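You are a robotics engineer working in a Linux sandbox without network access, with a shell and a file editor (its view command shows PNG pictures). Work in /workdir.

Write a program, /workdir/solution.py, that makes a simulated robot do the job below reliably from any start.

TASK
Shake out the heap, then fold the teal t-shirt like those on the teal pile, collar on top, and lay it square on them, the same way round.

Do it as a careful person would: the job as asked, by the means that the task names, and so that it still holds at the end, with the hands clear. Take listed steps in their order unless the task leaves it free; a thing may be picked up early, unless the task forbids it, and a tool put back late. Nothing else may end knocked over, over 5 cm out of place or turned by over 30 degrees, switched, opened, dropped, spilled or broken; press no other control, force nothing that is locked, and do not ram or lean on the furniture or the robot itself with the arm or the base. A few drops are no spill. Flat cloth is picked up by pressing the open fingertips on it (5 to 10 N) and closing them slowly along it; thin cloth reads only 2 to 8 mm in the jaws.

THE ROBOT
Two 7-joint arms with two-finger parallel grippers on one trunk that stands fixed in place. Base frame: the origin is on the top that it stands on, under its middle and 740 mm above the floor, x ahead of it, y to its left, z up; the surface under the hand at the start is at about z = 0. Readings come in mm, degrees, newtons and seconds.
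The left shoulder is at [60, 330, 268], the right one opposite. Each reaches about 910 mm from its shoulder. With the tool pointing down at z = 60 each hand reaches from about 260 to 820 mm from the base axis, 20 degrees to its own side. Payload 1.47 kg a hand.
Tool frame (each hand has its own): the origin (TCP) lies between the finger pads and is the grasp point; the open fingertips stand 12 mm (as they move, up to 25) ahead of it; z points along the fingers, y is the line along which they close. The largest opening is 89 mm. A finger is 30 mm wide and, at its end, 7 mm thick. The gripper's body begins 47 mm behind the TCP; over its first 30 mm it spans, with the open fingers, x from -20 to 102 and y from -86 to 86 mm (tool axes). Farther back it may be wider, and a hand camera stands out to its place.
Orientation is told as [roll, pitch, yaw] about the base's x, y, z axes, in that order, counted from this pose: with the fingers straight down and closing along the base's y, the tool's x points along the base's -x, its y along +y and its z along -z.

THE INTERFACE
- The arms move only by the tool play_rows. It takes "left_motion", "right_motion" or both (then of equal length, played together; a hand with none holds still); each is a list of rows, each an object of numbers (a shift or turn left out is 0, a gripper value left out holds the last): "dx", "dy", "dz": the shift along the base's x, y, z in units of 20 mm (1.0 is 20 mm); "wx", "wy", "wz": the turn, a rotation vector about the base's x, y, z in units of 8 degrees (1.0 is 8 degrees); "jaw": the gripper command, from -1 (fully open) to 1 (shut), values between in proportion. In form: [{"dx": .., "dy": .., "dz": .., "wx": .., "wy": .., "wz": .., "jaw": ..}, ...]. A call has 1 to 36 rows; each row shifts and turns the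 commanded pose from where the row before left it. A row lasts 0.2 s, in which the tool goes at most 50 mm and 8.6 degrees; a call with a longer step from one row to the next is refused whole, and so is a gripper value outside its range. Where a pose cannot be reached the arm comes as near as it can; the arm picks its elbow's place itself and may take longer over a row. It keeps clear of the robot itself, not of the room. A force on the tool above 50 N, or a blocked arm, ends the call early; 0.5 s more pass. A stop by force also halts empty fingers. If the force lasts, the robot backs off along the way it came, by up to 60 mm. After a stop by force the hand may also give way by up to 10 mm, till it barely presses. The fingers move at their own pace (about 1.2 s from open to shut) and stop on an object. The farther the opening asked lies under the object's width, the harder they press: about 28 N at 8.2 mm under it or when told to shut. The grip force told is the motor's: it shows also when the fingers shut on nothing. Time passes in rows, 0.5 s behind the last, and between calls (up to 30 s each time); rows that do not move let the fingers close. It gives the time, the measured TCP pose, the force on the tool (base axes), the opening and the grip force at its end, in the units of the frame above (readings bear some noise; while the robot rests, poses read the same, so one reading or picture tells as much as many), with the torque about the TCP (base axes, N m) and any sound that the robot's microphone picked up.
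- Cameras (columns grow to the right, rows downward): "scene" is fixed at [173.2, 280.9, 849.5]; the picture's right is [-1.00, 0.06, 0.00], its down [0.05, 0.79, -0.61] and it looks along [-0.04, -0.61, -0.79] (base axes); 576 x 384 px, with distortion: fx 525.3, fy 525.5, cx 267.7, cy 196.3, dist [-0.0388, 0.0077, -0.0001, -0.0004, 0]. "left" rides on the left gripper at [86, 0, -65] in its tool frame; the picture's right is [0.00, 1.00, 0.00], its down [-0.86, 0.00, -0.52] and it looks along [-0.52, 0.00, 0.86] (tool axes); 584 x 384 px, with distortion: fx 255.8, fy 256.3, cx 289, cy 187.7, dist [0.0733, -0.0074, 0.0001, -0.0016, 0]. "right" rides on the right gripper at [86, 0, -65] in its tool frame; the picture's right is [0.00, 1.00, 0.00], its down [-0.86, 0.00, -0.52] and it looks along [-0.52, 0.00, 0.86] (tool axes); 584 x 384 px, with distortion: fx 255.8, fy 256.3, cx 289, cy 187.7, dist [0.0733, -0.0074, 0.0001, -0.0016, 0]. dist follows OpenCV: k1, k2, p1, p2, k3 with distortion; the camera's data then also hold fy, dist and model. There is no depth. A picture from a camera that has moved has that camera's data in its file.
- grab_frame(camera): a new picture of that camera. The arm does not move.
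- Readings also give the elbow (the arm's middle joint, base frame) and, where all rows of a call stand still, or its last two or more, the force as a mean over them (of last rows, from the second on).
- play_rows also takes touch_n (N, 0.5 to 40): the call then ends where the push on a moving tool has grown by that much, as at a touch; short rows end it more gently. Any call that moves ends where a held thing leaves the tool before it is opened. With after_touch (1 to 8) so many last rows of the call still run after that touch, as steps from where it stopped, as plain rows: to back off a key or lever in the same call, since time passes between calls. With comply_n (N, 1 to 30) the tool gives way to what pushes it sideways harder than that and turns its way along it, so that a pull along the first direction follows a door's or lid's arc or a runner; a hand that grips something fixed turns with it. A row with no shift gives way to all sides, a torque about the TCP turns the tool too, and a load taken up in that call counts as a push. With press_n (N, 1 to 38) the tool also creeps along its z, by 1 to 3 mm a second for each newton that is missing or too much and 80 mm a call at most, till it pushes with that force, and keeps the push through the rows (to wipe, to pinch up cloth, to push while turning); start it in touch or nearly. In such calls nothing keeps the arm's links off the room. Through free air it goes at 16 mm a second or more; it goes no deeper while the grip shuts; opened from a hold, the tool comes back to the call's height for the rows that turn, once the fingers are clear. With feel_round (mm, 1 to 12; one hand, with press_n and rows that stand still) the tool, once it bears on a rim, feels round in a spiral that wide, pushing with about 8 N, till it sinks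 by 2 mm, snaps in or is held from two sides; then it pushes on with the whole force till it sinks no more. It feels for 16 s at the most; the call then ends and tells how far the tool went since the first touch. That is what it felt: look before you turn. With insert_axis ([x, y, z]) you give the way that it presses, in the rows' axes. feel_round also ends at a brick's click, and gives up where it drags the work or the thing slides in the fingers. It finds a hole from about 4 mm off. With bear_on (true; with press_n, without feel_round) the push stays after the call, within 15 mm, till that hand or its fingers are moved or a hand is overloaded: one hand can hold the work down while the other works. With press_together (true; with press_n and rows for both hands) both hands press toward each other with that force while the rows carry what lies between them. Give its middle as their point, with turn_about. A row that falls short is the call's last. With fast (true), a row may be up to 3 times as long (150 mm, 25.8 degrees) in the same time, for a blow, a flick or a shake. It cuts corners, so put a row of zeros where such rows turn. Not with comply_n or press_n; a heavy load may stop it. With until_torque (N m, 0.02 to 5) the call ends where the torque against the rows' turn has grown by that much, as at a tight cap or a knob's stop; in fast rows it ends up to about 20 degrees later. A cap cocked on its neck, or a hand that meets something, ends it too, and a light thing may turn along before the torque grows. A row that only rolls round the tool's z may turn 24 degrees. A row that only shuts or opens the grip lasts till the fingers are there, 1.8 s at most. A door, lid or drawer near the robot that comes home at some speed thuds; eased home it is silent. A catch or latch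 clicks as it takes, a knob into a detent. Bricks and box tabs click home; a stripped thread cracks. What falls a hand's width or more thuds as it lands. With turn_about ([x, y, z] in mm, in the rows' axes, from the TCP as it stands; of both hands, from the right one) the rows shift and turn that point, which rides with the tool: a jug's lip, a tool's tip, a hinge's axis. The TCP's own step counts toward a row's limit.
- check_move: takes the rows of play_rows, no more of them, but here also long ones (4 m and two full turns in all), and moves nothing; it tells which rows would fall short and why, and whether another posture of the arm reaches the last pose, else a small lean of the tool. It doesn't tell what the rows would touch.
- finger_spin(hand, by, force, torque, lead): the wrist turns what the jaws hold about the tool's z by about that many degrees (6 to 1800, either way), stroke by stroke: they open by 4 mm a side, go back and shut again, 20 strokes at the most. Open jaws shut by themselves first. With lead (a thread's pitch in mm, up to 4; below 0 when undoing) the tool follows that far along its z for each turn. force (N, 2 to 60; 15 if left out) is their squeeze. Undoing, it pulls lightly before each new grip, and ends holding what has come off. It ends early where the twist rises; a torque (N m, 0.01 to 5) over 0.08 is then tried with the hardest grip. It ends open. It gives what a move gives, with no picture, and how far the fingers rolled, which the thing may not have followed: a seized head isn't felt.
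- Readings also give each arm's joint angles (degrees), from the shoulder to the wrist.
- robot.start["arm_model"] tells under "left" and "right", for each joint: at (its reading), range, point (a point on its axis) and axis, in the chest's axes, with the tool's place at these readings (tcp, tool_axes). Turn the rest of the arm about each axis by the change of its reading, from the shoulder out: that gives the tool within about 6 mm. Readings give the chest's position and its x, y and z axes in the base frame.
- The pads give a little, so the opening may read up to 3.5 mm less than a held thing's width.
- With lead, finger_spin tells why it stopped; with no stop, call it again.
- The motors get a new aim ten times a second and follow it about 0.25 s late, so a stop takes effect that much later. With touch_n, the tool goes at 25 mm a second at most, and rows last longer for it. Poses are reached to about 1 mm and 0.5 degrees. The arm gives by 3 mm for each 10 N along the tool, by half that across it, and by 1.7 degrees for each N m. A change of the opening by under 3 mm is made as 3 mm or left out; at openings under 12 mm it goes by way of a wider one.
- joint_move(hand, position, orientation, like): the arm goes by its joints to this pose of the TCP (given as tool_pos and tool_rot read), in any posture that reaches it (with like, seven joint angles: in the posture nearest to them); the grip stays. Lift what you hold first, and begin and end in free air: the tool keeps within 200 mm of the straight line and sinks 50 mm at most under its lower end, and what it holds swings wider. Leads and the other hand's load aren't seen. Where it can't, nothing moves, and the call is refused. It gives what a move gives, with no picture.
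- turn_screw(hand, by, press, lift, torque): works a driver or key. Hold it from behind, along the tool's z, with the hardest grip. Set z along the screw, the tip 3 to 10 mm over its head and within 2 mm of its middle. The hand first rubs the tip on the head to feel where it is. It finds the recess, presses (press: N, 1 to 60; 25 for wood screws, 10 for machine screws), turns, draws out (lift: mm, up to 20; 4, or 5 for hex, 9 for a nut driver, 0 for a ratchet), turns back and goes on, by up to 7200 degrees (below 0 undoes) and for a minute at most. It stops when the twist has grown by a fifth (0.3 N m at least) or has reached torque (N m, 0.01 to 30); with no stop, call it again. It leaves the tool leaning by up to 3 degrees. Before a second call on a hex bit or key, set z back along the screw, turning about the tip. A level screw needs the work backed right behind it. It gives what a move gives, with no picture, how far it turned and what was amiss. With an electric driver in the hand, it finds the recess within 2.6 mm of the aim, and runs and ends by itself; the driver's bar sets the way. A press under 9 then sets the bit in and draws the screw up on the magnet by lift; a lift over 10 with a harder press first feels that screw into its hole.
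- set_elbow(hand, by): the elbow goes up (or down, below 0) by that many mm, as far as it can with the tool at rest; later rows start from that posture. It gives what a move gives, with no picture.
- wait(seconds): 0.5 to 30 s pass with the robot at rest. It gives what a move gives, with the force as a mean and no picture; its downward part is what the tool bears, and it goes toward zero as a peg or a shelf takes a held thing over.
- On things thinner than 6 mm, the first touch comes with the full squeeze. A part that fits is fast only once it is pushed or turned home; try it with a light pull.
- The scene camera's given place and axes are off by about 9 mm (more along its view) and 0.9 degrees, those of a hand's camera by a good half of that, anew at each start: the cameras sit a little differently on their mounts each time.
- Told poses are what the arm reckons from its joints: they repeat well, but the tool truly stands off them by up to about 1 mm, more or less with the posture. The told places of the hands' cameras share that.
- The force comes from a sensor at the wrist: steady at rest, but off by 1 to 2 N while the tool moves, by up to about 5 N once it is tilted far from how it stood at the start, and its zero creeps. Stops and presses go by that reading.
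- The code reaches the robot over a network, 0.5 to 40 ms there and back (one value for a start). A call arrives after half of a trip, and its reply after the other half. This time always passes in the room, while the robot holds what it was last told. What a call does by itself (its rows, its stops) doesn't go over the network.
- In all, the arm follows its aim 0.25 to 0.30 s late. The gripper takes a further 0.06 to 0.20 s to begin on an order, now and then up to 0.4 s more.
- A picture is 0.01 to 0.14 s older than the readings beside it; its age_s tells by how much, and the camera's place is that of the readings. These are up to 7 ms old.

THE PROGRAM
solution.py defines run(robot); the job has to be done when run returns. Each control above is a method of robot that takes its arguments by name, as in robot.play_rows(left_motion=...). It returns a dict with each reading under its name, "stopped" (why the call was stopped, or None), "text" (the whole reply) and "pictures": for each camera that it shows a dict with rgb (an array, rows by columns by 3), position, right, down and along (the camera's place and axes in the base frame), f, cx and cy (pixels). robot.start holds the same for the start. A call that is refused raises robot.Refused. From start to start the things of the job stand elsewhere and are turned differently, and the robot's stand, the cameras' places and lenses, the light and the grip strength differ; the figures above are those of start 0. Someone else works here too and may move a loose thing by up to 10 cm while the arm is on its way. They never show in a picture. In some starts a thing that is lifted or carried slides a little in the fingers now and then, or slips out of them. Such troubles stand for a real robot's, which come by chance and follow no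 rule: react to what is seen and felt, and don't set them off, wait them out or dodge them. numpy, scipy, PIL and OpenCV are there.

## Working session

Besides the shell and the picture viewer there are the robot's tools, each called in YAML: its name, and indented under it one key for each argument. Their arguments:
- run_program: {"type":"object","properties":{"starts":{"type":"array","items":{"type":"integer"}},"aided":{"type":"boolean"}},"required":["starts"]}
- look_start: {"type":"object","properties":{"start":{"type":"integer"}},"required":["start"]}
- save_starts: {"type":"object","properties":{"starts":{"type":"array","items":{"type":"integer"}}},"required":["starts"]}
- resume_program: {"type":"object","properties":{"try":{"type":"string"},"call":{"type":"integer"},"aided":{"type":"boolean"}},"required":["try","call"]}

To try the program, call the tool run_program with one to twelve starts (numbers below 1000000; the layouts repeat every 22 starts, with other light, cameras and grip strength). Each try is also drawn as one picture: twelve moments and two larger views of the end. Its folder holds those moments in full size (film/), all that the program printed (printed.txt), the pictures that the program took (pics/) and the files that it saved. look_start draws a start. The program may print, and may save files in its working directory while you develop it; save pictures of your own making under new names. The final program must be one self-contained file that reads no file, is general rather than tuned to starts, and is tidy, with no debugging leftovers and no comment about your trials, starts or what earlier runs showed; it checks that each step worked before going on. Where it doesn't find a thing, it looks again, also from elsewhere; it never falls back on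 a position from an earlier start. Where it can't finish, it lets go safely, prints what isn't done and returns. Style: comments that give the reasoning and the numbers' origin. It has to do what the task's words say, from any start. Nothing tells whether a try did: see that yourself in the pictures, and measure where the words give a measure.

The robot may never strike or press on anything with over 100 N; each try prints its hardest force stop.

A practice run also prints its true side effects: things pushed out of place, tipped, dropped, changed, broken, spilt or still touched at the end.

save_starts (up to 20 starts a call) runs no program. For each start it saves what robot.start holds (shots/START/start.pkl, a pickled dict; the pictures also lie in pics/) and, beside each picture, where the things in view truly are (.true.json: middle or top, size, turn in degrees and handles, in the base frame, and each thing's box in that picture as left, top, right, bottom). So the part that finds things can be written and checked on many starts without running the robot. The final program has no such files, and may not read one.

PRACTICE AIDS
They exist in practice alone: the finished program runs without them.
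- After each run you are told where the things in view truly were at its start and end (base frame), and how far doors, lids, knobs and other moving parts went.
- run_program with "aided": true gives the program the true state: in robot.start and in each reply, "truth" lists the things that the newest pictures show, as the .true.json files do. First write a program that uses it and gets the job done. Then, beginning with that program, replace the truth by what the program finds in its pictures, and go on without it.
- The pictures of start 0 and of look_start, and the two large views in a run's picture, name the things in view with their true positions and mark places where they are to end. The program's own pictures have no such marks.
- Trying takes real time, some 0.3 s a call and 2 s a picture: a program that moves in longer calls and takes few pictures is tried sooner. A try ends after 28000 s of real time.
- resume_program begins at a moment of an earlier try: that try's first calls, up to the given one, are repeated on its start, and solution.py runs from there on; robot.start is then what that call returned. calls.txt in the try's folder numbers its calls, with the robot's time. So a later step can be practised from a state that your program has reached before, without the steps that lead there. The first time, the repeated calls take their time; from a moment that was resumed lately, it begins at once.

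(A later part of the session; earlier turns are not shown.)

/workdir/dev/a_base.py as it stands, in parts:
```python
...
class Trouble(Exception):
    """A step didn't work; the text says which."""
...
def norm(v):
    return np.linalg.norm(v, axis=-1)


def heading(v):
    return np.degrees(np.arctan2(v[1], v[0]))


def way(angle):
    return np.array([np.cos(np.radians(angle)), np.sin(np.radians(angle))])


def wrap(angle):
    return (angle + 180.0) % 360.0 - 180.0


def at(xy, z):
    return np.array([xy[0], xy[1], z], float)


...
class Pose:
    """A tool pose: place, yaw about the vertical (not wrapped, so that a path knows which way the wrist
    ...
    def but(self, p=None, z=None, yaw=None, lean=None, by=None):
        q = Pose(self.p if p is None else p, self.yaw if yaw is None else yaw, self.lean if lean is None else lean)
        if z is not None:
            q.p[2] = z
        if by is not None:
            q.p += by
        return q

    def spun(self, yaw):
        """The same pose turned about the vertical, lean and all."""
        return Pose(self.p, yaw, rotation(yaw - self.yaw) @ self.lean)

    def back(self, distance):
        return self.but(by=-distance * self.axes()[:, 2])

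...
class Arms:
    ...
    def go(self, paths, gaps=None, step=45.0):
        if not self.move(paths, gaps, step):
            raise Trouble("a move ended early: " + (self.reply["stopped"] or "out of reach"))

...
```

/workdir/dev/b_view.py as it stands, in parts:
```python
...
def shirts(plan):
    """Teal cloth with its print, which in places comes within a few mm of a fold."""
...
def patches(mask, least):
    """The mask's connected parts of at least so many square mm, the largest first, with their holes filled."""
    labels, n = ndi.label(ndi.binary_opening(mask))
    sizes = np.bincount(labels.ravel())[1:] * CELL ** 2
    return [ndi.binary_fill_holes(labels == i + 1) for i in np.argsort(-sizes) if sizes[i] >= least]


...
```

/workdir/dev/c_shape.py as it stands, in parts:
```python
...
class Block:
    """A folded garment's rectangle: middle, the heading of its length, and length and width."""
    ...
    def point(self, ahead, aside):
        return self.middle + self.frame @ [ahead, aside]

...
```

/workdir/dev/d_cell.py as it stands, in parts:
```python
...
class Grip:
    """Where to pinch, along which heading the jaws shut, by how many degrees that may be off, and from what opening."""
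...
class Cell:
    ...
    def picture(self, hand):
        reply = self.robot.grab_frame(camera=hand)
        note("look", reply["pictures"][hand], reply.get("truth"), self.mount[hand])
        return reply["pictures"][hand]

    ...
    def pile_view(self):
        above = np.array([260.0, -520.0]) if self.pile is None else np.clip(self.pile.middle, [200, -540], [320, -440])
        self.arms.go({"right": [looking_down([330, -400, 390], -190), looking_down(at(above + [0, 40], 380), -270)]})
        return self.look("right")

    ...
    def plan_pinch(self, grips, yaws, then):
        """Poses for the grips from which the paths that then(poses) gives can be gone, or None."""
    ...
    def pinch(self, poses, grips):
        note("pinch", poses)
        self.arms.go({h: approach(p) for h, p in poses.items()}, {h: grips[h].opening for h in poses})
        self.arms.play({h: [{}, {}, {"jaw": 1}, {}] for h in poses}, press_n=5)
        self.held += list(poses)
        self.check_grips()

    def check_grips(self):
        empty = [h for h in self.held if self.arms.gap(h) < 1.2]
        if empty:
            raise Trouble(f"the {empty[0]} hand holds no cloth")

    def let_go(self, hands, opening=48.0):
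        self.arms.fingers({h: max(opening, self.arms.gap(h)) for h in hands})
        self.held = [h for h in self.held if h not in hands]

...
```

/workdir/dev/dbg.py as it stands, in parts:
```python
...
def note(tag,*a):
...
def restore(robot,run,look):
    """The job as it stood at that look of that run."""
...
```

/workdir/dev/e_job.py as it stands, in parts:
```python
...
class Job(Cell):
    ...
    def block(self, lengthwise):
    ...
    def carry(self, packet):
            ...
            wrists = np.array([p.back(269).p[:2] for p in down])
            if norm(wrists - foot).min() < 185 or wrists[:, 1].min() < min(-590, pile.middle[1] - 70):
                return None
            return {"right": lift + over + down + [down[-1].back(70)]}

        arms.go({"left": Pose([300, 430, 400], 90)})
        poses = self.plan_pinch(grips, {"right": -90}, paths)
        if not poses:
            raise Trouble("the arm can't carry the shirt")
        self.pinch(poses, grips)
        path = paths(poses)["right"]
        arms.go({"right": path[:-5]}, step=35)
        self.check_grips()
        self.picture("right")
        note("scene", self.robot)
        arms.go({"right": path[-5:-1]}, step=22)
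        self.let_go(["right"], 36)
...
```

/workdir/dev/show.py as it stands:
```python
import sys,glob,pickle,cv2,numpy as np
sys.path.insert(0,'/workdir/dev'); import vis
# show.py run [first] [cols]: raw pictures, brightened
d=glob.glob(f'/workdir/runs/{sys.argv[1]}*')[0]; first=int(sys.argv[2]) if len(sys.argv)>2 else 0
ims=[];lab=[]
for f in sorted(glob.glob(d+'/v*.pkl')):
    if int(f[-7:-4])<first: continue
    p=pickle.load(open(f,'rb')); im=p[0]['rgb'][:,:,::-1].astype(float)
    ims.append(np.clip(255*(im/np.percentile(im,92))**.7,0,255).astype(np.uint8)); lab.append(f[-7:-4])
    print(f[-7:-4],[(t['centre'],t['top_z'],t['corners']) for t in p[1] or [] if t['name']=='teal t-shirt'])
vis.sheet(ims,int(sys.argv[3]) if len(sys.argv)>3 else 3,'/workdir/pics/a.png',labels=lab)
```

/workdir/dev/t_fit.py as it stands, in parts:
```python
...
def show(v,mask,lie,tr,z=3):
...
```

```bash
cd /workdir; head -3 runs/018_start14/log.txt | cut -c1-100; grep '^#\|^look' runs/018_start14/log.txt | cut -c1-200; python dev/show.py 018 15
```

```text
look 15 c2 [[254, -230, 2], [352, -219, 2], [295, 162, 6], [353, 108, 7]] neck [264.0, 238.0, 2.0] 0
# block <[297.   3.] 90.0 [464. 200.] 0.98 11> [87.9 32.4] 877
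# pinch {'left': <[219.   7.  31.] 0 [0. 0.]>, 'right': <[375.   7.  31.] -180 [-0. -0.]>}
look 15 c2 [[254, -230, 2], [352, -219, 2], [295, 162, 6], [353, 108, 7]] neck [264.0, 238.0, 2.0] 0.53
# block <[297.   3.] 90.0 [464. 200.] 0.98 11> [87.9 32.4] 877
# pinch {'left': <[219.   7.  31.] 0 [0. 0.]>, 'right': <[375.   7.  31.] -180 [-0. -0.]>}
look 16 c10 [[234, 125, 7], [408, 101, 15], [323, 76, 7], [306, 33, 11]] neck [260.0, 130.0, 4.0] 0.3
# block <[301.  11.] 90.0 [233. 225.] 0.97 11> [-32.  37.] 854
# pinch {'right': <[301. -83.  34.] -180 [-12.  -0.]>}
look 17 c17 [[474, -501, 102], [445, -563, 89], [452, -606, 92], [485, -538, 204]] neck [479.0, -498.0, 113.0] 0.1
look 18 c18 [[468, -501, 102], [442, -560, 89], [451, -601, 91], [484, -537, 203]] neck [475.0, -499.0, 114.0] 0.1
look 19 c23 [[341, -494, 50], [341, -591, 53], [323, -625, 24], [246, -505, 55]] neck [340.0, -488.0, 53.0] 0.26
# result [<[ 234. -503.] -11.3 [226. 209.] 0.93 9>] <[ 241. -502.] -7.1 [223. 198.] 0.98 4>
look 20 c24 [[341, -494, 50], [341, -591, 53], [323, -625, 24], [246, -505, 55]] neck [340.0, -488.0, 53.0] 0.26
015 [([300.0, 23.0, 8.0], 29.0, [[210.0, 254.0, 6.0], [200.0, -224.0, 2.0], [399.0, -223.0, 22.0], [402.0, 213.0, 19.0]])]
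016 [([297.0, 9.0, 13.0], 38.0, [[198.0, -101.0, 19.0], [399.0, -101.0, 13.0], [421.0, 100.0, 31.0], [211.0, 147.0, 21.0]])]
017 [([473.0, -524.0, 213.0], 336.0, [[415.0, -597.0, 282.0], [494.0, -608.0, 108.0], [528.0, -466.0, 137.0], [438.0, -432.0, 287.0]])]
018 [([472.0, -524.0, 213.0], 336.0, [[410.0, -590.0, 275.0], [493.0, -606.0, 107.0], [525.0, -466.0, 136.0], [438.0, -432.0, 287.0]])]
019 [([236.0, -500.0, 57.0], 94.0, [[144.0, -588.0, 57.0], [315.0, -634.0, 17.0], [358.0, -434.0, 62.0], [134.0, -386.0, 65.0]])]
020 [([236.0, -500.0, 57.0], 94.0, [[144.0, -588.0, 57.0], [315.0, -634.0, 17.0], [358.0, -434.0, 62.0], [134.0, -386.0, 65.0]])]
```

View /workdir/pics/a.png

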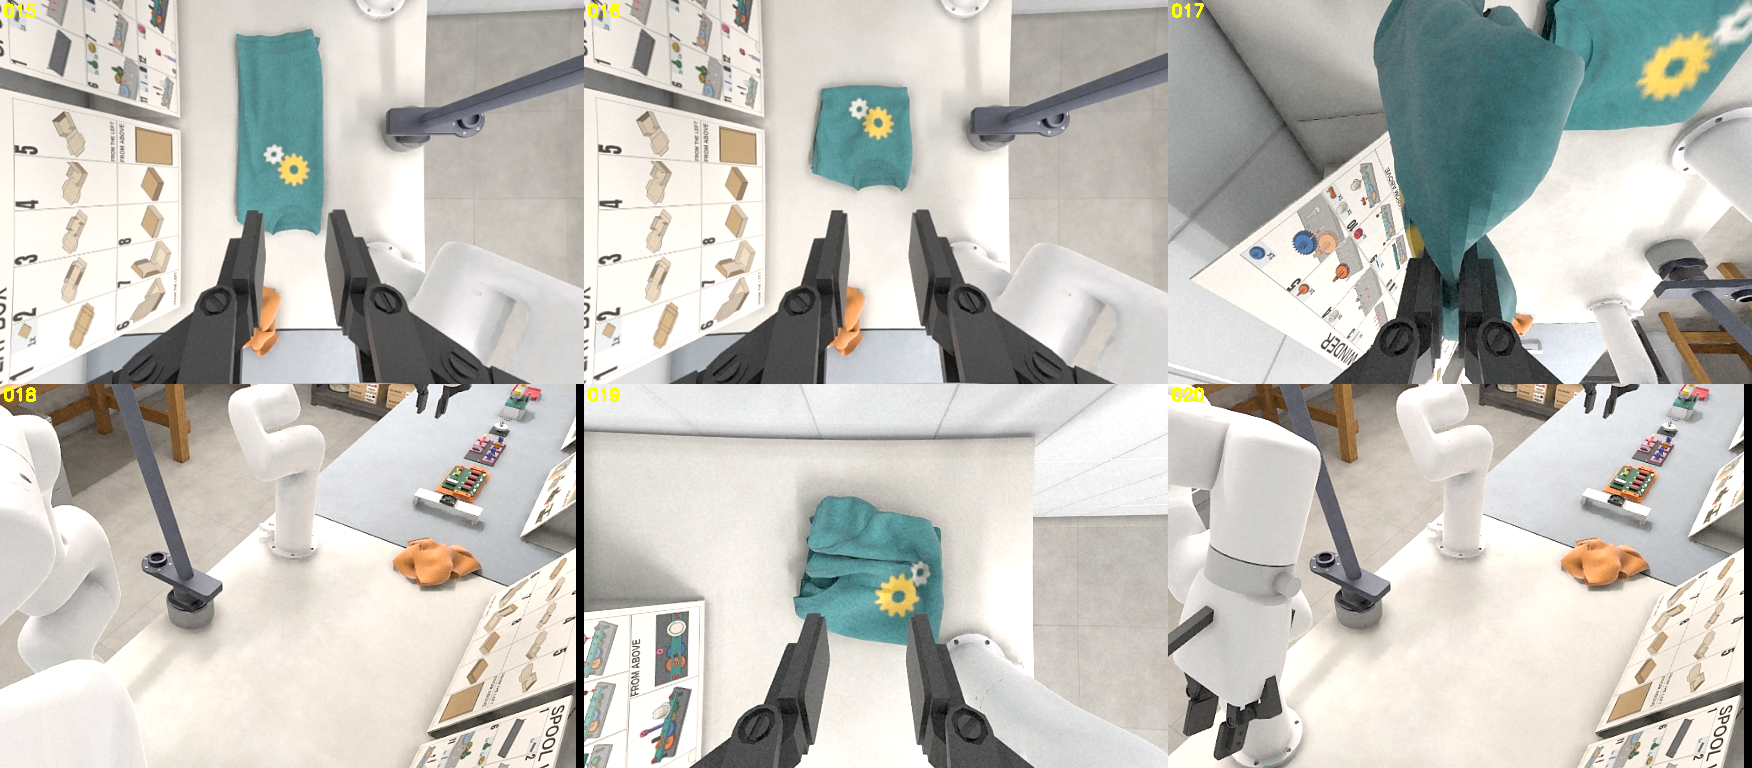

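```bash
cd /workdir; cat > solution.py <<'E'
import sys; sys.path.insert(0,'/workdir/dev')
import dbg
from e_job import *
def carry(self, packet):
    arms, pile, top = self.arms, self.pile, 41.0
    grips = {"right": Grip(packet.point(packet.size[0] / 2 - 26, 0), packet.heading, 0, 78)}
    foot, edge, f = arms.foot["right"], pile.size[0] / 2, pile.frame[:, 0]
    def paths(poses):
        a = poses["right"]
        easy = heading(pile.middle - foot) - 180
        b = a.spun(easy + wrap(a.yaw + pile.heading - packet.heading - easy))
        lift = [a.but(p=at(packet.point(packet.size[0] / 2 - s, 0), z)) for s, z in ((26, 50), (90, 150), (190, 250), (215, 320))]
        way_round = [lift[-1].p[:2], [330, -150], [340, -300], pile.point(0, 0)]
        run = np.linspace(0, 3, 13)
        round_ = np.c_[[np.interp(run, range(4), c) for c in np.transpose(way_round)]].T
        over = [a.spun(a.yaw + s / 3 * (b.yaw - a.yaw)).but(p=at(xy, 320)) for s, xy in zip(run[1:], round_[1:])]
        down = [b.but(p=at(pile.point(edge - s, 0), top + z), lean=b.lean - l * f) for s, z, l in ((245, 260, 20), (245, 225, 20), (200, 195, 20), (40, 60, 30), (10, 34, 35))]
        wrists = np.array([p.back(269).p[:2] for p in down])
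        if norm(wrists - foot).min() < 185 or wrists[:, 1].min() < min(-590, pile.middle[1] - 70):
            return None
        return {"right": lift + over + down + [down[-1].back(70)]}
    arms.go({"left": Pose([300, 430, 400], 90)})
    poses = self.plan_pinch(grips, {"right": -90}, paths)
    if not poses:
        raise Trouble("the arm can't carry the shirt")
    self.pinch(poses, grips)
    path = paths(poses)["right"]
    arms.go({"right": path[:4]}, step=30)
    self.picture("right"); note("scene", self.robot)
    arms.go({"right": path[4:-5]}, step=35)
    self.check_grips()
    self.picture("right")
    arms.go({"right": path[-5:-1]}, step=22)
    self.let_go(["right"], 40)
    arms.go({"right": [path[-1], path[-1].but(z=280)]})
    plan = self.pile_view().plan(58.0)
    note("result", [Block(m, pile.heading) for m in patches(shirts(plan), 30000)], pile)
def run(robot):
    job=dbg.restore(robot,'018_start14',16)
    try:
        carry(job,job.block(90))
    except Trouble as e: print(e)
E
cat > dev/after.sh <<'E'
cd /workdir; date; d=$(ls -d runs/* | tail -1); grep '^#\|^look' $d/log.txt | cut -c1-160; grep -A2 "press_n" $d/log.txt | grep -o 'gap.\{5\}' | tr '\n' ' '; echo; python dev/show.py $(basename $d) $1 $2
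E
```

```text
(no output)
```

resume_program:
  try: "018_start14"
  call: 92
  aided: true

```text
start 14: the program ran to its end; ended at 235 s after 16 calls; force stops 0; side effects: bed towel was pushed out of place; picture: runs/019_start14/film.png
truly, at the start (base frame, mm): teal t-shirt middle [210.0, -127.0, 36.0], its own corners (two of the hem, then the upper outer ends) [[137.0, -123.0, 3.0], [222.0, -106.0, 20.0], [226.0, -228.0, 1.0], [156.0, -50.0, 1.0]], the middle of its top edge [303.0, -175.0, 3.0], 17% lying open; folded teal t-shirt middle [243.0, -501.0, 31.0], turned -97.0 degrees; towel middle [437.0, -28.0, 27.0], its own corners [[377.0, -28.0, 1.0], [439.0, -98.0, 19.0], [374.0, -50.0, 50.0], [443.0, 95.0, 1.0]], 22% lying open; folded teal t-shirt middle [252.0, -504.0, 10.0], turned -100.0 degrees; winder leaflet middle [635.0, -243.0, 133.0], turned -90.0 degrees
truly, at the end (base frame, mm): teal t-shirt middle [242.0, -493.0, 62.0], its own corners (two of the hem, then the upper outer ends) [[341.0, -504.0, 49.0], [251.0, -527.0, 43.0], [295.0, -535.0, 52.0], [265.0, -510.0, 71.0]], the middle of its top edge [359.0, -509.0, 47.0], 23% lying open; folded teal t-shirt middle [244.0, -501.0, 31.0], turned -97.0 degrees; folded teal t-shirt middle [253.0, -504.0, 10.0], turned -100.0 degrees; towel middle [384.0, 451.0, 18.0], its own corners [[302.0, 485.0, 19.0], [366.0, 366.0, 10.0], [334.0, 425.0, 38.0], [412.0, 571.0, 1.0]], 26% lying open
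```

```bash
sh /workdir/dev/after.sh 16
```

```text
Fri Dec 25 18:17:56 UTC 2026
look 16 c2 [[234, 125, 7], [408, 101, 15], [323, 76, 7], [306, 33, 11]] neck [260.0, 130.0, 4.0] 0.3
# block <[301.  11.] 90.0 [233. 225.] 0.97 11> [-31.9  37.3] 855
# pinch {'right': <[301. 101.  31.] -180 [-0. -0.]>}
look 17 c8 [[304, -51, 280], [294, -40, 206], [322, -91, 271], [296, -98, 237]] neck [296.0, -76.0, 286.0] 0.13
look 18 c9 [[303, -51, 279], [294, -38, 207], [322, -91, 271], [296, -97, 237]] neck [296.0, -76.0, 286.0] 0.13
look 19 c11 [[117, -505, 254], [132, -485, 178], [91, -508, 250], [79, -482, 218]] neck [107.0, -486.0, 266.0] 0.13
look 20 c16 [[341, -504, 49], [251, -527, 43], [295, -535, 52], [265, -510, 71]] neck [359.0, -509.0, 47.0] 0.23
# result [<[ 244. -500.] -16.1 [215. 201.] 0.95 6>] <[ 241. -502.] -7.1 [223. 198.] 0.98 4>
gap 29.6 gap 4.8  
016 [([297.0, 9.0, 13.0], 38.0, [[198.0, -101.0, 19.0], [399.0, -101.0, 13.0], [421.0, 100.0, 31.0], [211.0, 147.0, 21.0]])]
017 [([285.0, -91.0, 210.0], 316.0, [[177.0, -108.0, 141.0], [355.0, -149.0, 107.0], [401.0, -49.0, 267.0], [237.0, -26.0, 268.0]])]
018 [([285.0, -90.0, 210.0], 316.0, [[176.0, -107.0, 141.0], [350.0, -147.0, 118.0], [403.0, -51.0, 268.0], [236.0, -27.0, 269.0]])]
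019 [([93.0, -476.0, 187.0], 295.0, [[13.0, -529.0, 94.0], [122.0, -593.0, 240.0], [169.0, -434.0, 225.0], [107.0, -380.0, 110.0]])]
020 [([242.0, -493.0, 62.0], 99.0, [[114.0, -532.0, 49.0], [291.0, -611.0, 41.0], [361.0, -466.0, 50.0], [169.0, -386.0, 60.0]])]
```

View /workdir/pics/a.png

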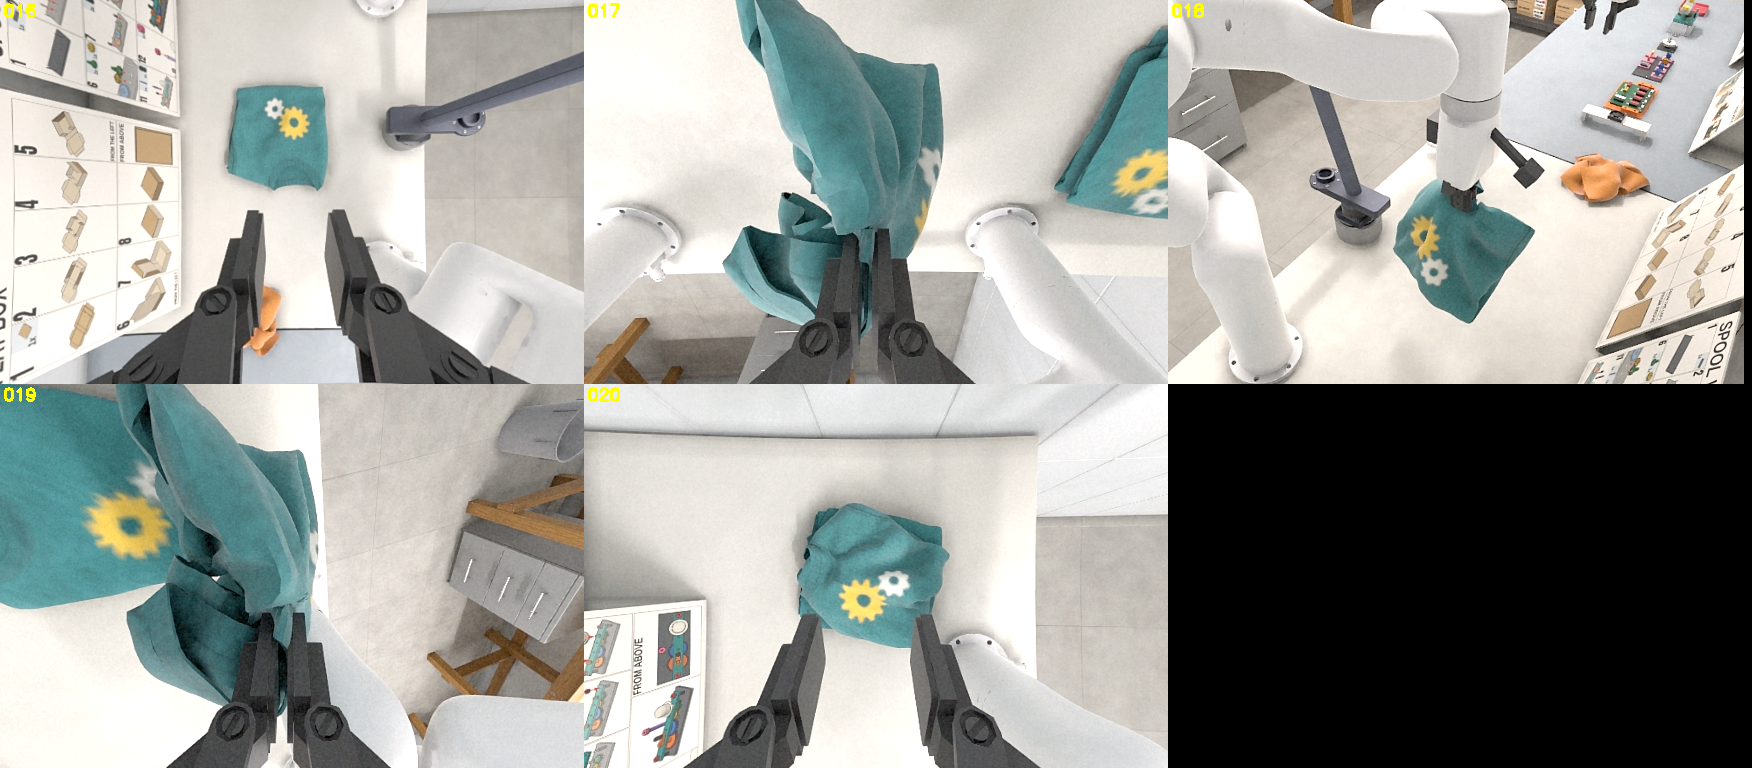

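```bash
cd /workdir; cat > solution.py <<'E'
import sys; sys.path.insert(0,'/workdir/dev')
import dbg
from e_job import *
def drag(self, spot, across, marks, opening=60, yaw=-180):
    """marks: (distance along the pull, z, lean)"""
    arms=self.arms; d=way(across)
    grips = {"right": Grip(spot, across, 0, opening)}
    def paths(poses):
        a = poses["right"]
        p=[a.but(p=at(spot+s*d,z),lean=a.lean-l*d) for s,z,l in marks]
        return {"right": p+[p[-1].back(70)]}
    poses = self.plan_pinch(grips, {"right": yaw}, paths)
    if not poses: raise Trouble("the arm can't carry the shirt")
    self.pinch(poses, grips)
    path = paths(poses)["right"]
    arms.go({"right": path[:2]}, step=20)
    v=self.picture("left")
    arms.go({"right": path[2:-1]}, step=20)
    self.let_go(["right"], 40)
    arms.go({"right": [path[-1], path[-1].but(z=280)]})
def run(robot):
    job=dbg.restore(robot,'018_start14',16)
    try:
        b=job.block(90); pile=job.pile
        job.arms.go({'left':Pose([330,100,330],90,(0,-75))})
        spot=b.point(20-b.size[0]/2,0); goal=pile.middle+[0,-60]; L=norm(goal-spot)
        drag(job,spot,heading(goal-spot),[(15,55,10),(L-230,110,25),(L-110,115,25),(L-20,95,20),(L,76,15)])
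        plan = job.pile_view().plan(58.0)
    except Trouble as e: print(e)
E
```

```text
(no output)
```

resume_program:
  try: "018_start14"
  call: 92
  aided: true

```text
start 14: the program ran to its end; ended at 225 s after 13 calls; force stops 0; side effects: bed towel was pushed out of place; picture: runs/020_start14/film.png
truly, at the start (base frame, mm): teal t-shirt middle [210.0, -127.0, 36.0], its own corners (two of the hem, then the upper outer ends) [[137.0, -123.0, 3.0], [222.0, -106.0, 20.0], [226.0, -228.0, 1.0], [156.0, -50.0, 1.0]], the middle of its top edge [303.0, -175.0, 3.0], 17% lying open; folded teal t-shirt middle [243.0, -501.0, 31.0], turned -97.0 degrees; towel middle [437.0, -28.0, 27.0], its own corners [[377.0, -28.0, 1.0], [439.0, -98.0, 19.0], [374.0, -50.0, 50.0], [443.0, 95.0, 1.0]], 22% lying open; folded teal t-shirt middle [252.0, -504.0, 10.0], turned -100.0 degrees; winder leaflet middle [635.0, -243.0, 133.0], turned -90.0 degrees
truly, at the end (base frame, mm): teal t-shirt middle [244.0, -476.0, 50.0], its own corners (two of the hem, then the upper outer ends) [[204.0, -366.0, 7.0], [354.0, -391.0, 21.0], [270.0, -412.0, 39.0], [252.0, -457.0, 54.0]], the middle of its top edge [221.0, -372.0, 21.0], 26% lying open; folded teal t-shirt middle [240.0, -519.0, 31.0], turned -98.0 degrees; folded teal t-shirt middle [251.0, -514.0, 10.0], turned -100.0 degrees; box leaflet middle [635.0, 207.0, 133.0], turned -90.0 degrees
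```

```bash
sh /workdir/dev/after.sh 16
```

```text
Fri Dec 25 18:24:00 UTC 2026
look 16 c2 [[234, 125, 7], [408, 101, 15], [323, 76, 7], [306, 33, 11]] neck [260.0, 130.0, 4.0] 0.3
# block <[300.  12.] 89.0 [233. 225.] 0.97 8> [-33.2  35.4] 860
# pinch {'right': <[298. -85.  31.] -187 [-0.  0.]>}
look 17 c8 [[205, -158, 6], [381, -196, 16], [294, -211, 6], [274, -249, 21]] neck [236.0, -154.0, 4.0] 0.24
look 18 c13 [[204, -366, 7], [354, -391, 21], [270, -412, 39], [252, -457, 54]] neck [221.0, -372.0, 21.0] 0.26
gap 29.6 gap 6.8  
016 [([297.0, 9.0, 13.0], 38.0, [[198.0, -101.0, 19.0], [399.0, -101.0, 13.0], [421.0, 100.0, 31.0], [211.0, 147.0, 21.0]])]
017 [([267.0, -269.0, 36.0], 113.0, [[181.0, -369.0, 82.0], [333.0, -381.0, 67.0], [393.0, -199.0, 33.0], [185.0, -138.0, 15.0]])]
018 [([244.0, -476.0, 50.0], 76.0, [[138.0, -579.0, 61.0], [330.0, -593.0, 44.0], [373.0, -398.0, 27.0], [158.0, -354.0, 15.0]])]
```

View /workdir/pics/a.png

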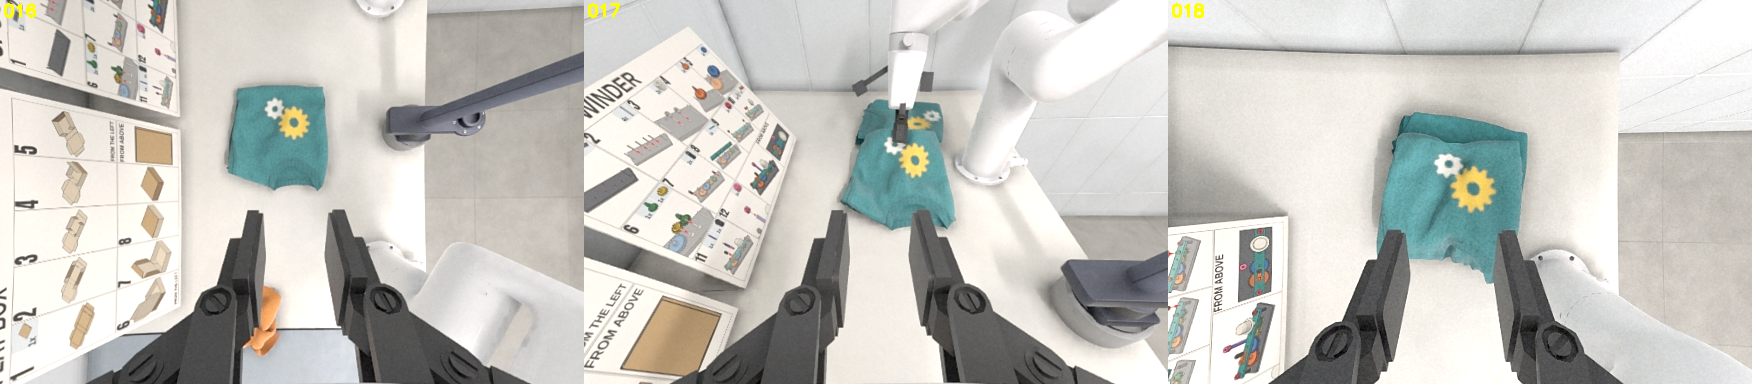

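```bash
cd /workdir; ls; ls dev; wc -l dev/*.py; cat solution.py; cat dev/a_base.py
```

```text
dev
old
pics
runs
shots
solution.py
start0
__pycache__
a_base.py
after.sh
b_view.py
c_shape.py
d_cell.py
dbg.py
e_job.py
mock.py
orth.py
sheetv.py
show.py
story.py
t_cal.py
t_fit.py
t_mock.py
t_mock2.py
vis.py
  264 dev/a_base.py
  138 dev/b_view.py
  182 dev/c_shape.py
  170 dev/d_cell.py
   38 dev/dbg.py
  356 dev/e_job.py
   28 dev/mock.py
   31 dev/orth.py
   20 dev/sheetv.py
   11 dev/show.py
   36 dev/story.py
   41 dev/t_cal.py
   23 dev/t_fit.py
   21 dev/t_mock.py
    5 dev/t_mock2.py
   43 dev/vis.py
 1407 total
import sys; sys.path.insert(0,'/workdir/dev')
import dbg
from e_job import *
def drag(self, spot, across, marks, opening=60, yaw=-180):
    """marks: (distance along the pull, z, lean)"""
    arms=self.arms; d=way(across)
    grips = {"right": Grip(spot, across, 0, opening)}
    def paths(poses):
        a = poses["right"]
        p=[a.but(p=at(spot+s*d,z),lean=a.lean-l*d) for s,z,l in marks]
        return {"right": p+[p[-1].back(70)]}
    poses = self.plan_pinch(grips, {"right": yaw}, paths)
    if not poses: raise Trouble("the arm can't carry the shirt")
    self.pinch(poses, grips)
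    path = paths(poses)["right"]
    arms.go({"right": path[:2]}, step=20)
    v=self.picture("left")
    arms.go({"right": path[2:-1]}, step=20)
    self.let_go(["right"], 40)
    arms.go({"right": [path[-1], path[-1].but(z=280)]})
def run(robot):
    job=dbg.restore(robot,'018_start14',16)
    try:
        b=job.block(90); pile=job.pile
        job.arms.go({'left':Pose([330,100,330],90,(0,-75))})
        spot=b.point(20-b.size[0]/2,0); goal=pile.middle+[0,-60]; L=norm(goal-spot)
        drag(job,spot,heading(goal-spot),[(15,55,10),(L-230,110,25),(L-110,115,25),(L-20,95,20),(L,76,15)])
        plan = job.pile_view().plan(58.0)
    except Trouble as e: print(e)
import itertools

import cv2
import numpy as np
from scipy import ndimage as ndi
from scipy.optimize import least_squares
from scipy.spatial.transform import Rotation

HANDS = ("left", "right")
SIDE = {"left": 1, "right": -1}
OTHER = {"left": "right", "right": "left"}
OPEN = 88.8
DOWN = np.diag([-1.0, 1.0, -1.0])
UP = np.array([0.0, 0.0, 1.0])


def note(*a):
    HOOK[0](*a)


HOOK = [lambda *a: None]


class Trouble(Exception):
    """A step didn't work; the text says which."""


def unit(v):
    v = np.asarray(v, float)
    return v / max(np.linalg.norm(v), 1e-9)


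def norm(v):
    return np.linalg.norm(v, axis=-1)


def heading(v):
    return np.degrees(np.arctan2(v[1], v[0]))


def way(angle):
    return np.array([np.cos(np.radians(angle)), np.sin(np.radians(angle))])


def wrap(angle):
    return (angle + 180.0) % 360.0 - 180.0


def at(xy, z):
    return np.array([xy[0], xy[1], z], float)


def turned(rotvec):
    return Rotation.from_rotvec(rotvec, degrees=True).as_matrix()


def rotation(angle):
    c, s = way(angle)
    return np.array([[c, -s], [s, c]])


class Pose:
    """A tool pose: place, yaw about the vertical (not wrapped, so that a path knows which way the wrist
    winds) and lean, a level vector that says to where and by how many degrees the fingers swing from straight down."""

    def __init__(self, p, yaw, lean=(0.0, 0.0)):
        self.p, self.yaw, self.lean = np.array(p, float), float(yaw), np.array(lean, float)

    def axes(self):
        return turned([self.lean[1], -self.lean[0], 0]) @ turned([0, 0, self.yaw]) @ DOWN

    def but(self, p=None, z=None, yaw=None, lean=None, by=None):
        q = Pose(self.p if p is None else p, self.yaw if yaw is None else yaw, self.lean if lean is None else lean)
        if z is not None:
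            q.p[2] = z
        if by is not None:
            q.p += by
        return q

    def spun(self, yaw):
        """The same pose turned about the vertical, lean and all."""
        return Pose(self.p, yaw, rotation(yaw - self.yaw) @ self.lean)

    def back(self, distance):
        return self.but(by=-distance * self.axes()[:, 2])

    def points(self, in_tool):
        return self.p + np.asarray(in_tool, float) @ self.axes().T

    def toward(self, other, s):
        return Pose(self.p + s * (other.p - self.p), self.yaw + s * (other.yaw - self.yaw),
                    self.lean + s * (other.lean - self.lean))

    @staticmethod
    def of(p, axes, near_yaw):
        z = axes[:, 2]
        lean = unit(z[:2]) * np.degrees(np.arccos(np.clip(-z[2], -1, 1)))
        y = (turned([-lean[1], lean[0], 0]) @ axes)[:, 1]
        return Pose(p, near_yaw + wrap(heading(y) - 90 - near_yaw), lean)

    def __repr__(self):
        return f"<{np.round(self.p)} {self.yaw:.0f} {np.round(self.lean)}>"


def jaw(gap):
    return float(np.clip(1 - 2 * gap / OPEN, -1, 1))


def row(a, b):
    turn = Rotation.from_matrix(b.axes() @ a.axes().T).as_rotvec(degrees=True)
    return dict(zip(("dx", "dy", "dz", "wx", "wy", "wz"), map(float, np.r_[(b.p - a.p) / 20, turn / 8])))


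def between(paths, step, turn_step):
    """Cuts the hands' paths (lists of poses, the n-th of each at the same moment) into even steps."""
    def count(a, b):
        turn = max(np.hypot(b.yaw - a.yaw, norm(b.lean - a.lean)),
                   np.degrees(Rotation.from_matrix(b.axes() @ a.axes().T).magnitude()))
        return int(max(1, np.ceil(norm(b.p - a.p) / step), np.ceil(turn / turn_step)))

    counts = np.max([[count(a, b) for a, b in zip(p, p[1:])] for p in paths.values()], axis=0)
    return {h: p[:1] + [a.toward(b, (i + 1) / n) for a, b, n in zip(p, p[1:], counts) for i in range(n)]
            for h, p in paths.items()}


class Chain:
    """One arm's kinematics, from the model in robot.start."""

    def __init__(self, model, chest):
        self.zero = np.array(model["at"])
        self.axis = np.array([unit(a) for a in model["axis"]])
        self.point = np.array(model["point"]) + chest
        self.tcp = np.array(model["tcp"]) + chest
        self.tool = np.array(model["tool_axes"]).T
        self.range = np.array(model["range"])
        self.foot = self.point[0, :2]

    def forward(self, q):
        turn, shift, axes, points = np.eye(3), np.zeros(3), [], []
        for a, p, r in zip(self.axis, self.point, turned(self.axis * (q - self.zero)[:, None])):
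            axes.append(turn @ a)
            points.append(turn @ p + shift)
            shift, turn = shift + turn @ (p - r @ p), turn @ r
        return turn @ self.tcp + shift, turn @ self.tool, np.array(axes), np.array(points)

    def inverse(self, pose):
        """Joint angles with the elbow up and the upper arm untwisted."""
        sense = self.axis[0, 2]
        bearing = heading(pose.p[:2] - self.foot)
        q = np.array([sense * bearing, -20, 0, 120, 0, 80, -sense * wrap(pose.yaw - bearing - 180)])
        for _ in range(60):
            p, axes, spin, points = self.forward(q)
            miss = np.r_[pose.p - p, 200 * Rotation.from_matrix(pose.axes() @ axes.T).as_rotvec(), -50 * np.radians(q[2])]
            jac = np.vstack([np.cross(spin, p - points).T, 200 * spin.T, 50 * np.eye(7)[2]])
            step = np.linalg.solve(jac.T @ jac + 50 * np.eye(7), jac.T @ miss)
            q = np.clip(q + np.degrees(step * min(1, 0.25 / np.abs(step).max())), *self.range.T)
        return q


# The hand as balls (x, y, z, radius in the tool's axes): knuckles, camera, motor, flange, wrist.
BALLS = np.array([[0, 0, -10, 25], [0, 42, -68, 34], [0, -42, -68, 34], [72, 0, -72, 34], [0, 0, -120, 52],
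                  [0, 0, -190, 50], [0, 0, -265, 60.0]])


def hands_apart(a, b):
    centres = [pose.points(BALLS[:, :3]) for pose in (a, b)]
    return (norm(centres[0][:, None] - centres[1]) - BALLS[:, 3] - BALLS[:, 3:]).min()


class Arms:
    """Moves the two hands and keeps the poses that they were last told."""

    def __init__(self, robot):
        self.robot, self.reply = robot, robot.start
        chest = np.array(robot.start["chest position"])
        self.chain = {h: Chain(robot.start["arm_model"][h], chest) for h in HANDS}
        self.foot = {h: self.chain[h].foot for h in HANDS}
        self.pose = {}
        for h in HANDS:
            self.pose[h] = self.measured(h)

    def measured(self, hand):
        p = np.array(self.reply[hand + "_tool_pos"])
        axes = Rotation.from_euler("xyz", self.reply[hand + "_tool_rot"], degrees=True).as_matrix() @ DOWN
        near = self.pose[hand].yaw if hand in self.pose else 0.0
        return Pose.of(p, axes, near)

    def gap(self, hand):
        return self.reply[hand + "_finger_gap"]

    def force(self, hand):
        return np.array(self.reply[hand + "_contact_force"])

    def play(self, rows, **options):
        self.reply = self.robot.play_rows(**{h + "_motion": r for h, r in rows.items()}, **options)
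        note("play", self, len(next(iter(rows.values()))), options)
        if self.reply["stopped"] or "press_n" in options or "out of reach" in self.reply["text"]:
            self.pose.update({h: self.measured(h) for h in rows})
            return False
        return True

    def from_here(self, paths):
        return {h: [self.pose[h]] + (p if isinstance(p, list) else [p]) for h, p in paths.items()}

    def can(self, paths):
        """Whether the hands keep clear of each other on these paths and the arms reach all of them."""
        paths = self.from_here(paths)
        fine = between(paths, 40, 15)
        count = len(next(iter(fine.values())))
        pairs = zip(*(fine.get(h, [self.pose[h]] * count) for h in HANDS))
        if min(hands_apart(a, b) for a, b in pairs) < min(12, hands_apart(*self.pose.values())):
            note("can: hands too near")
            return False
        long = between(paths, 400, 70)
        rows = {h + "_motion": [row(a, b) for a, b in zip(p, p[1:])][:36] for h, p in long.items()}
        try:
            text = self.robot.check_move(**rows)["text"]
        except self.robot.Refused as why:
            note("can: refused", why)
            return False
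        if "short" in text:
            note("can:", text[:150])
        return "short" not in text

    def move(self, paths, gaps=None, step=45.0, **options):
        """Plays lists of poses; says whether the hands got to the end."""
        stops = between(self.from_here(paths), step, 8.0)
        rows = {h: [row(a, b) for a, b in zip(p, p[1:])] for h, p in stops.items()}
        for h, gap in (gaps or {}).items():
            rows[h][0]["jaw"] = jaw(gap)
        total = len(next(iter(rows.values())))
        for i in range(0, total, 36):
            goals = {h: stops[h][min(i + 36, total)] for h in rows}
            before = dict(self.pose)
            self.pose.update(goals)
            if not self.play({h: r[i:i + 36] for h, r in rows.items()}, **options):
                for h in rows:
                    nearest = min(stops[h][i:i + 37], key=lambda s: norm(s.p - self.pose[h].p) + abs(wrap(s.yaw - self.pose[h].yaw)))
                    self.pose[h].yaw = nearest.yaw + wrap(self.pose[h].yaw - nearest.yaw)
                if self.reply["stopped"] or max(norm(self.pose[h].p - goals[h].p) for h in rows) > 8:
                    return False
        return True

    def go(self, paths, gaps=None, step=45.0):
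        if not self.move(paths, gaps, step):
            raise Trouble("a move ended early: " + (self.reply["stopped"] or "out of reach"))

    def swing(self, hand, pose):
        """Goes by the joints into a posture with the elbow up."""
        like = self.chain[hand].inverse(pose)
        angles = Rotation.from_matrix(pose.axes() @ DOWN).as_euler("xyz", degrees=True)
        try:
            self.reply = self.robot.joint_move(hand=hand, position=pose.p.tolist(), orientation=angles.tolist(),
                                               like=like.tolist())
        except self.robot.Refused as why:
            note("refused", hand, pose, why)
            return self.move({hand: pose})
        self.pose[hand] = pose
        self.pose[hand] = self.measured(hand)
        note("swing", self, np.round(like))
        return not self.reply["stopped"]

    def fingers(self, gaps):
        self.play({h: [{"jaw": jaw(g)}] for h, g in gaps.items()})
```

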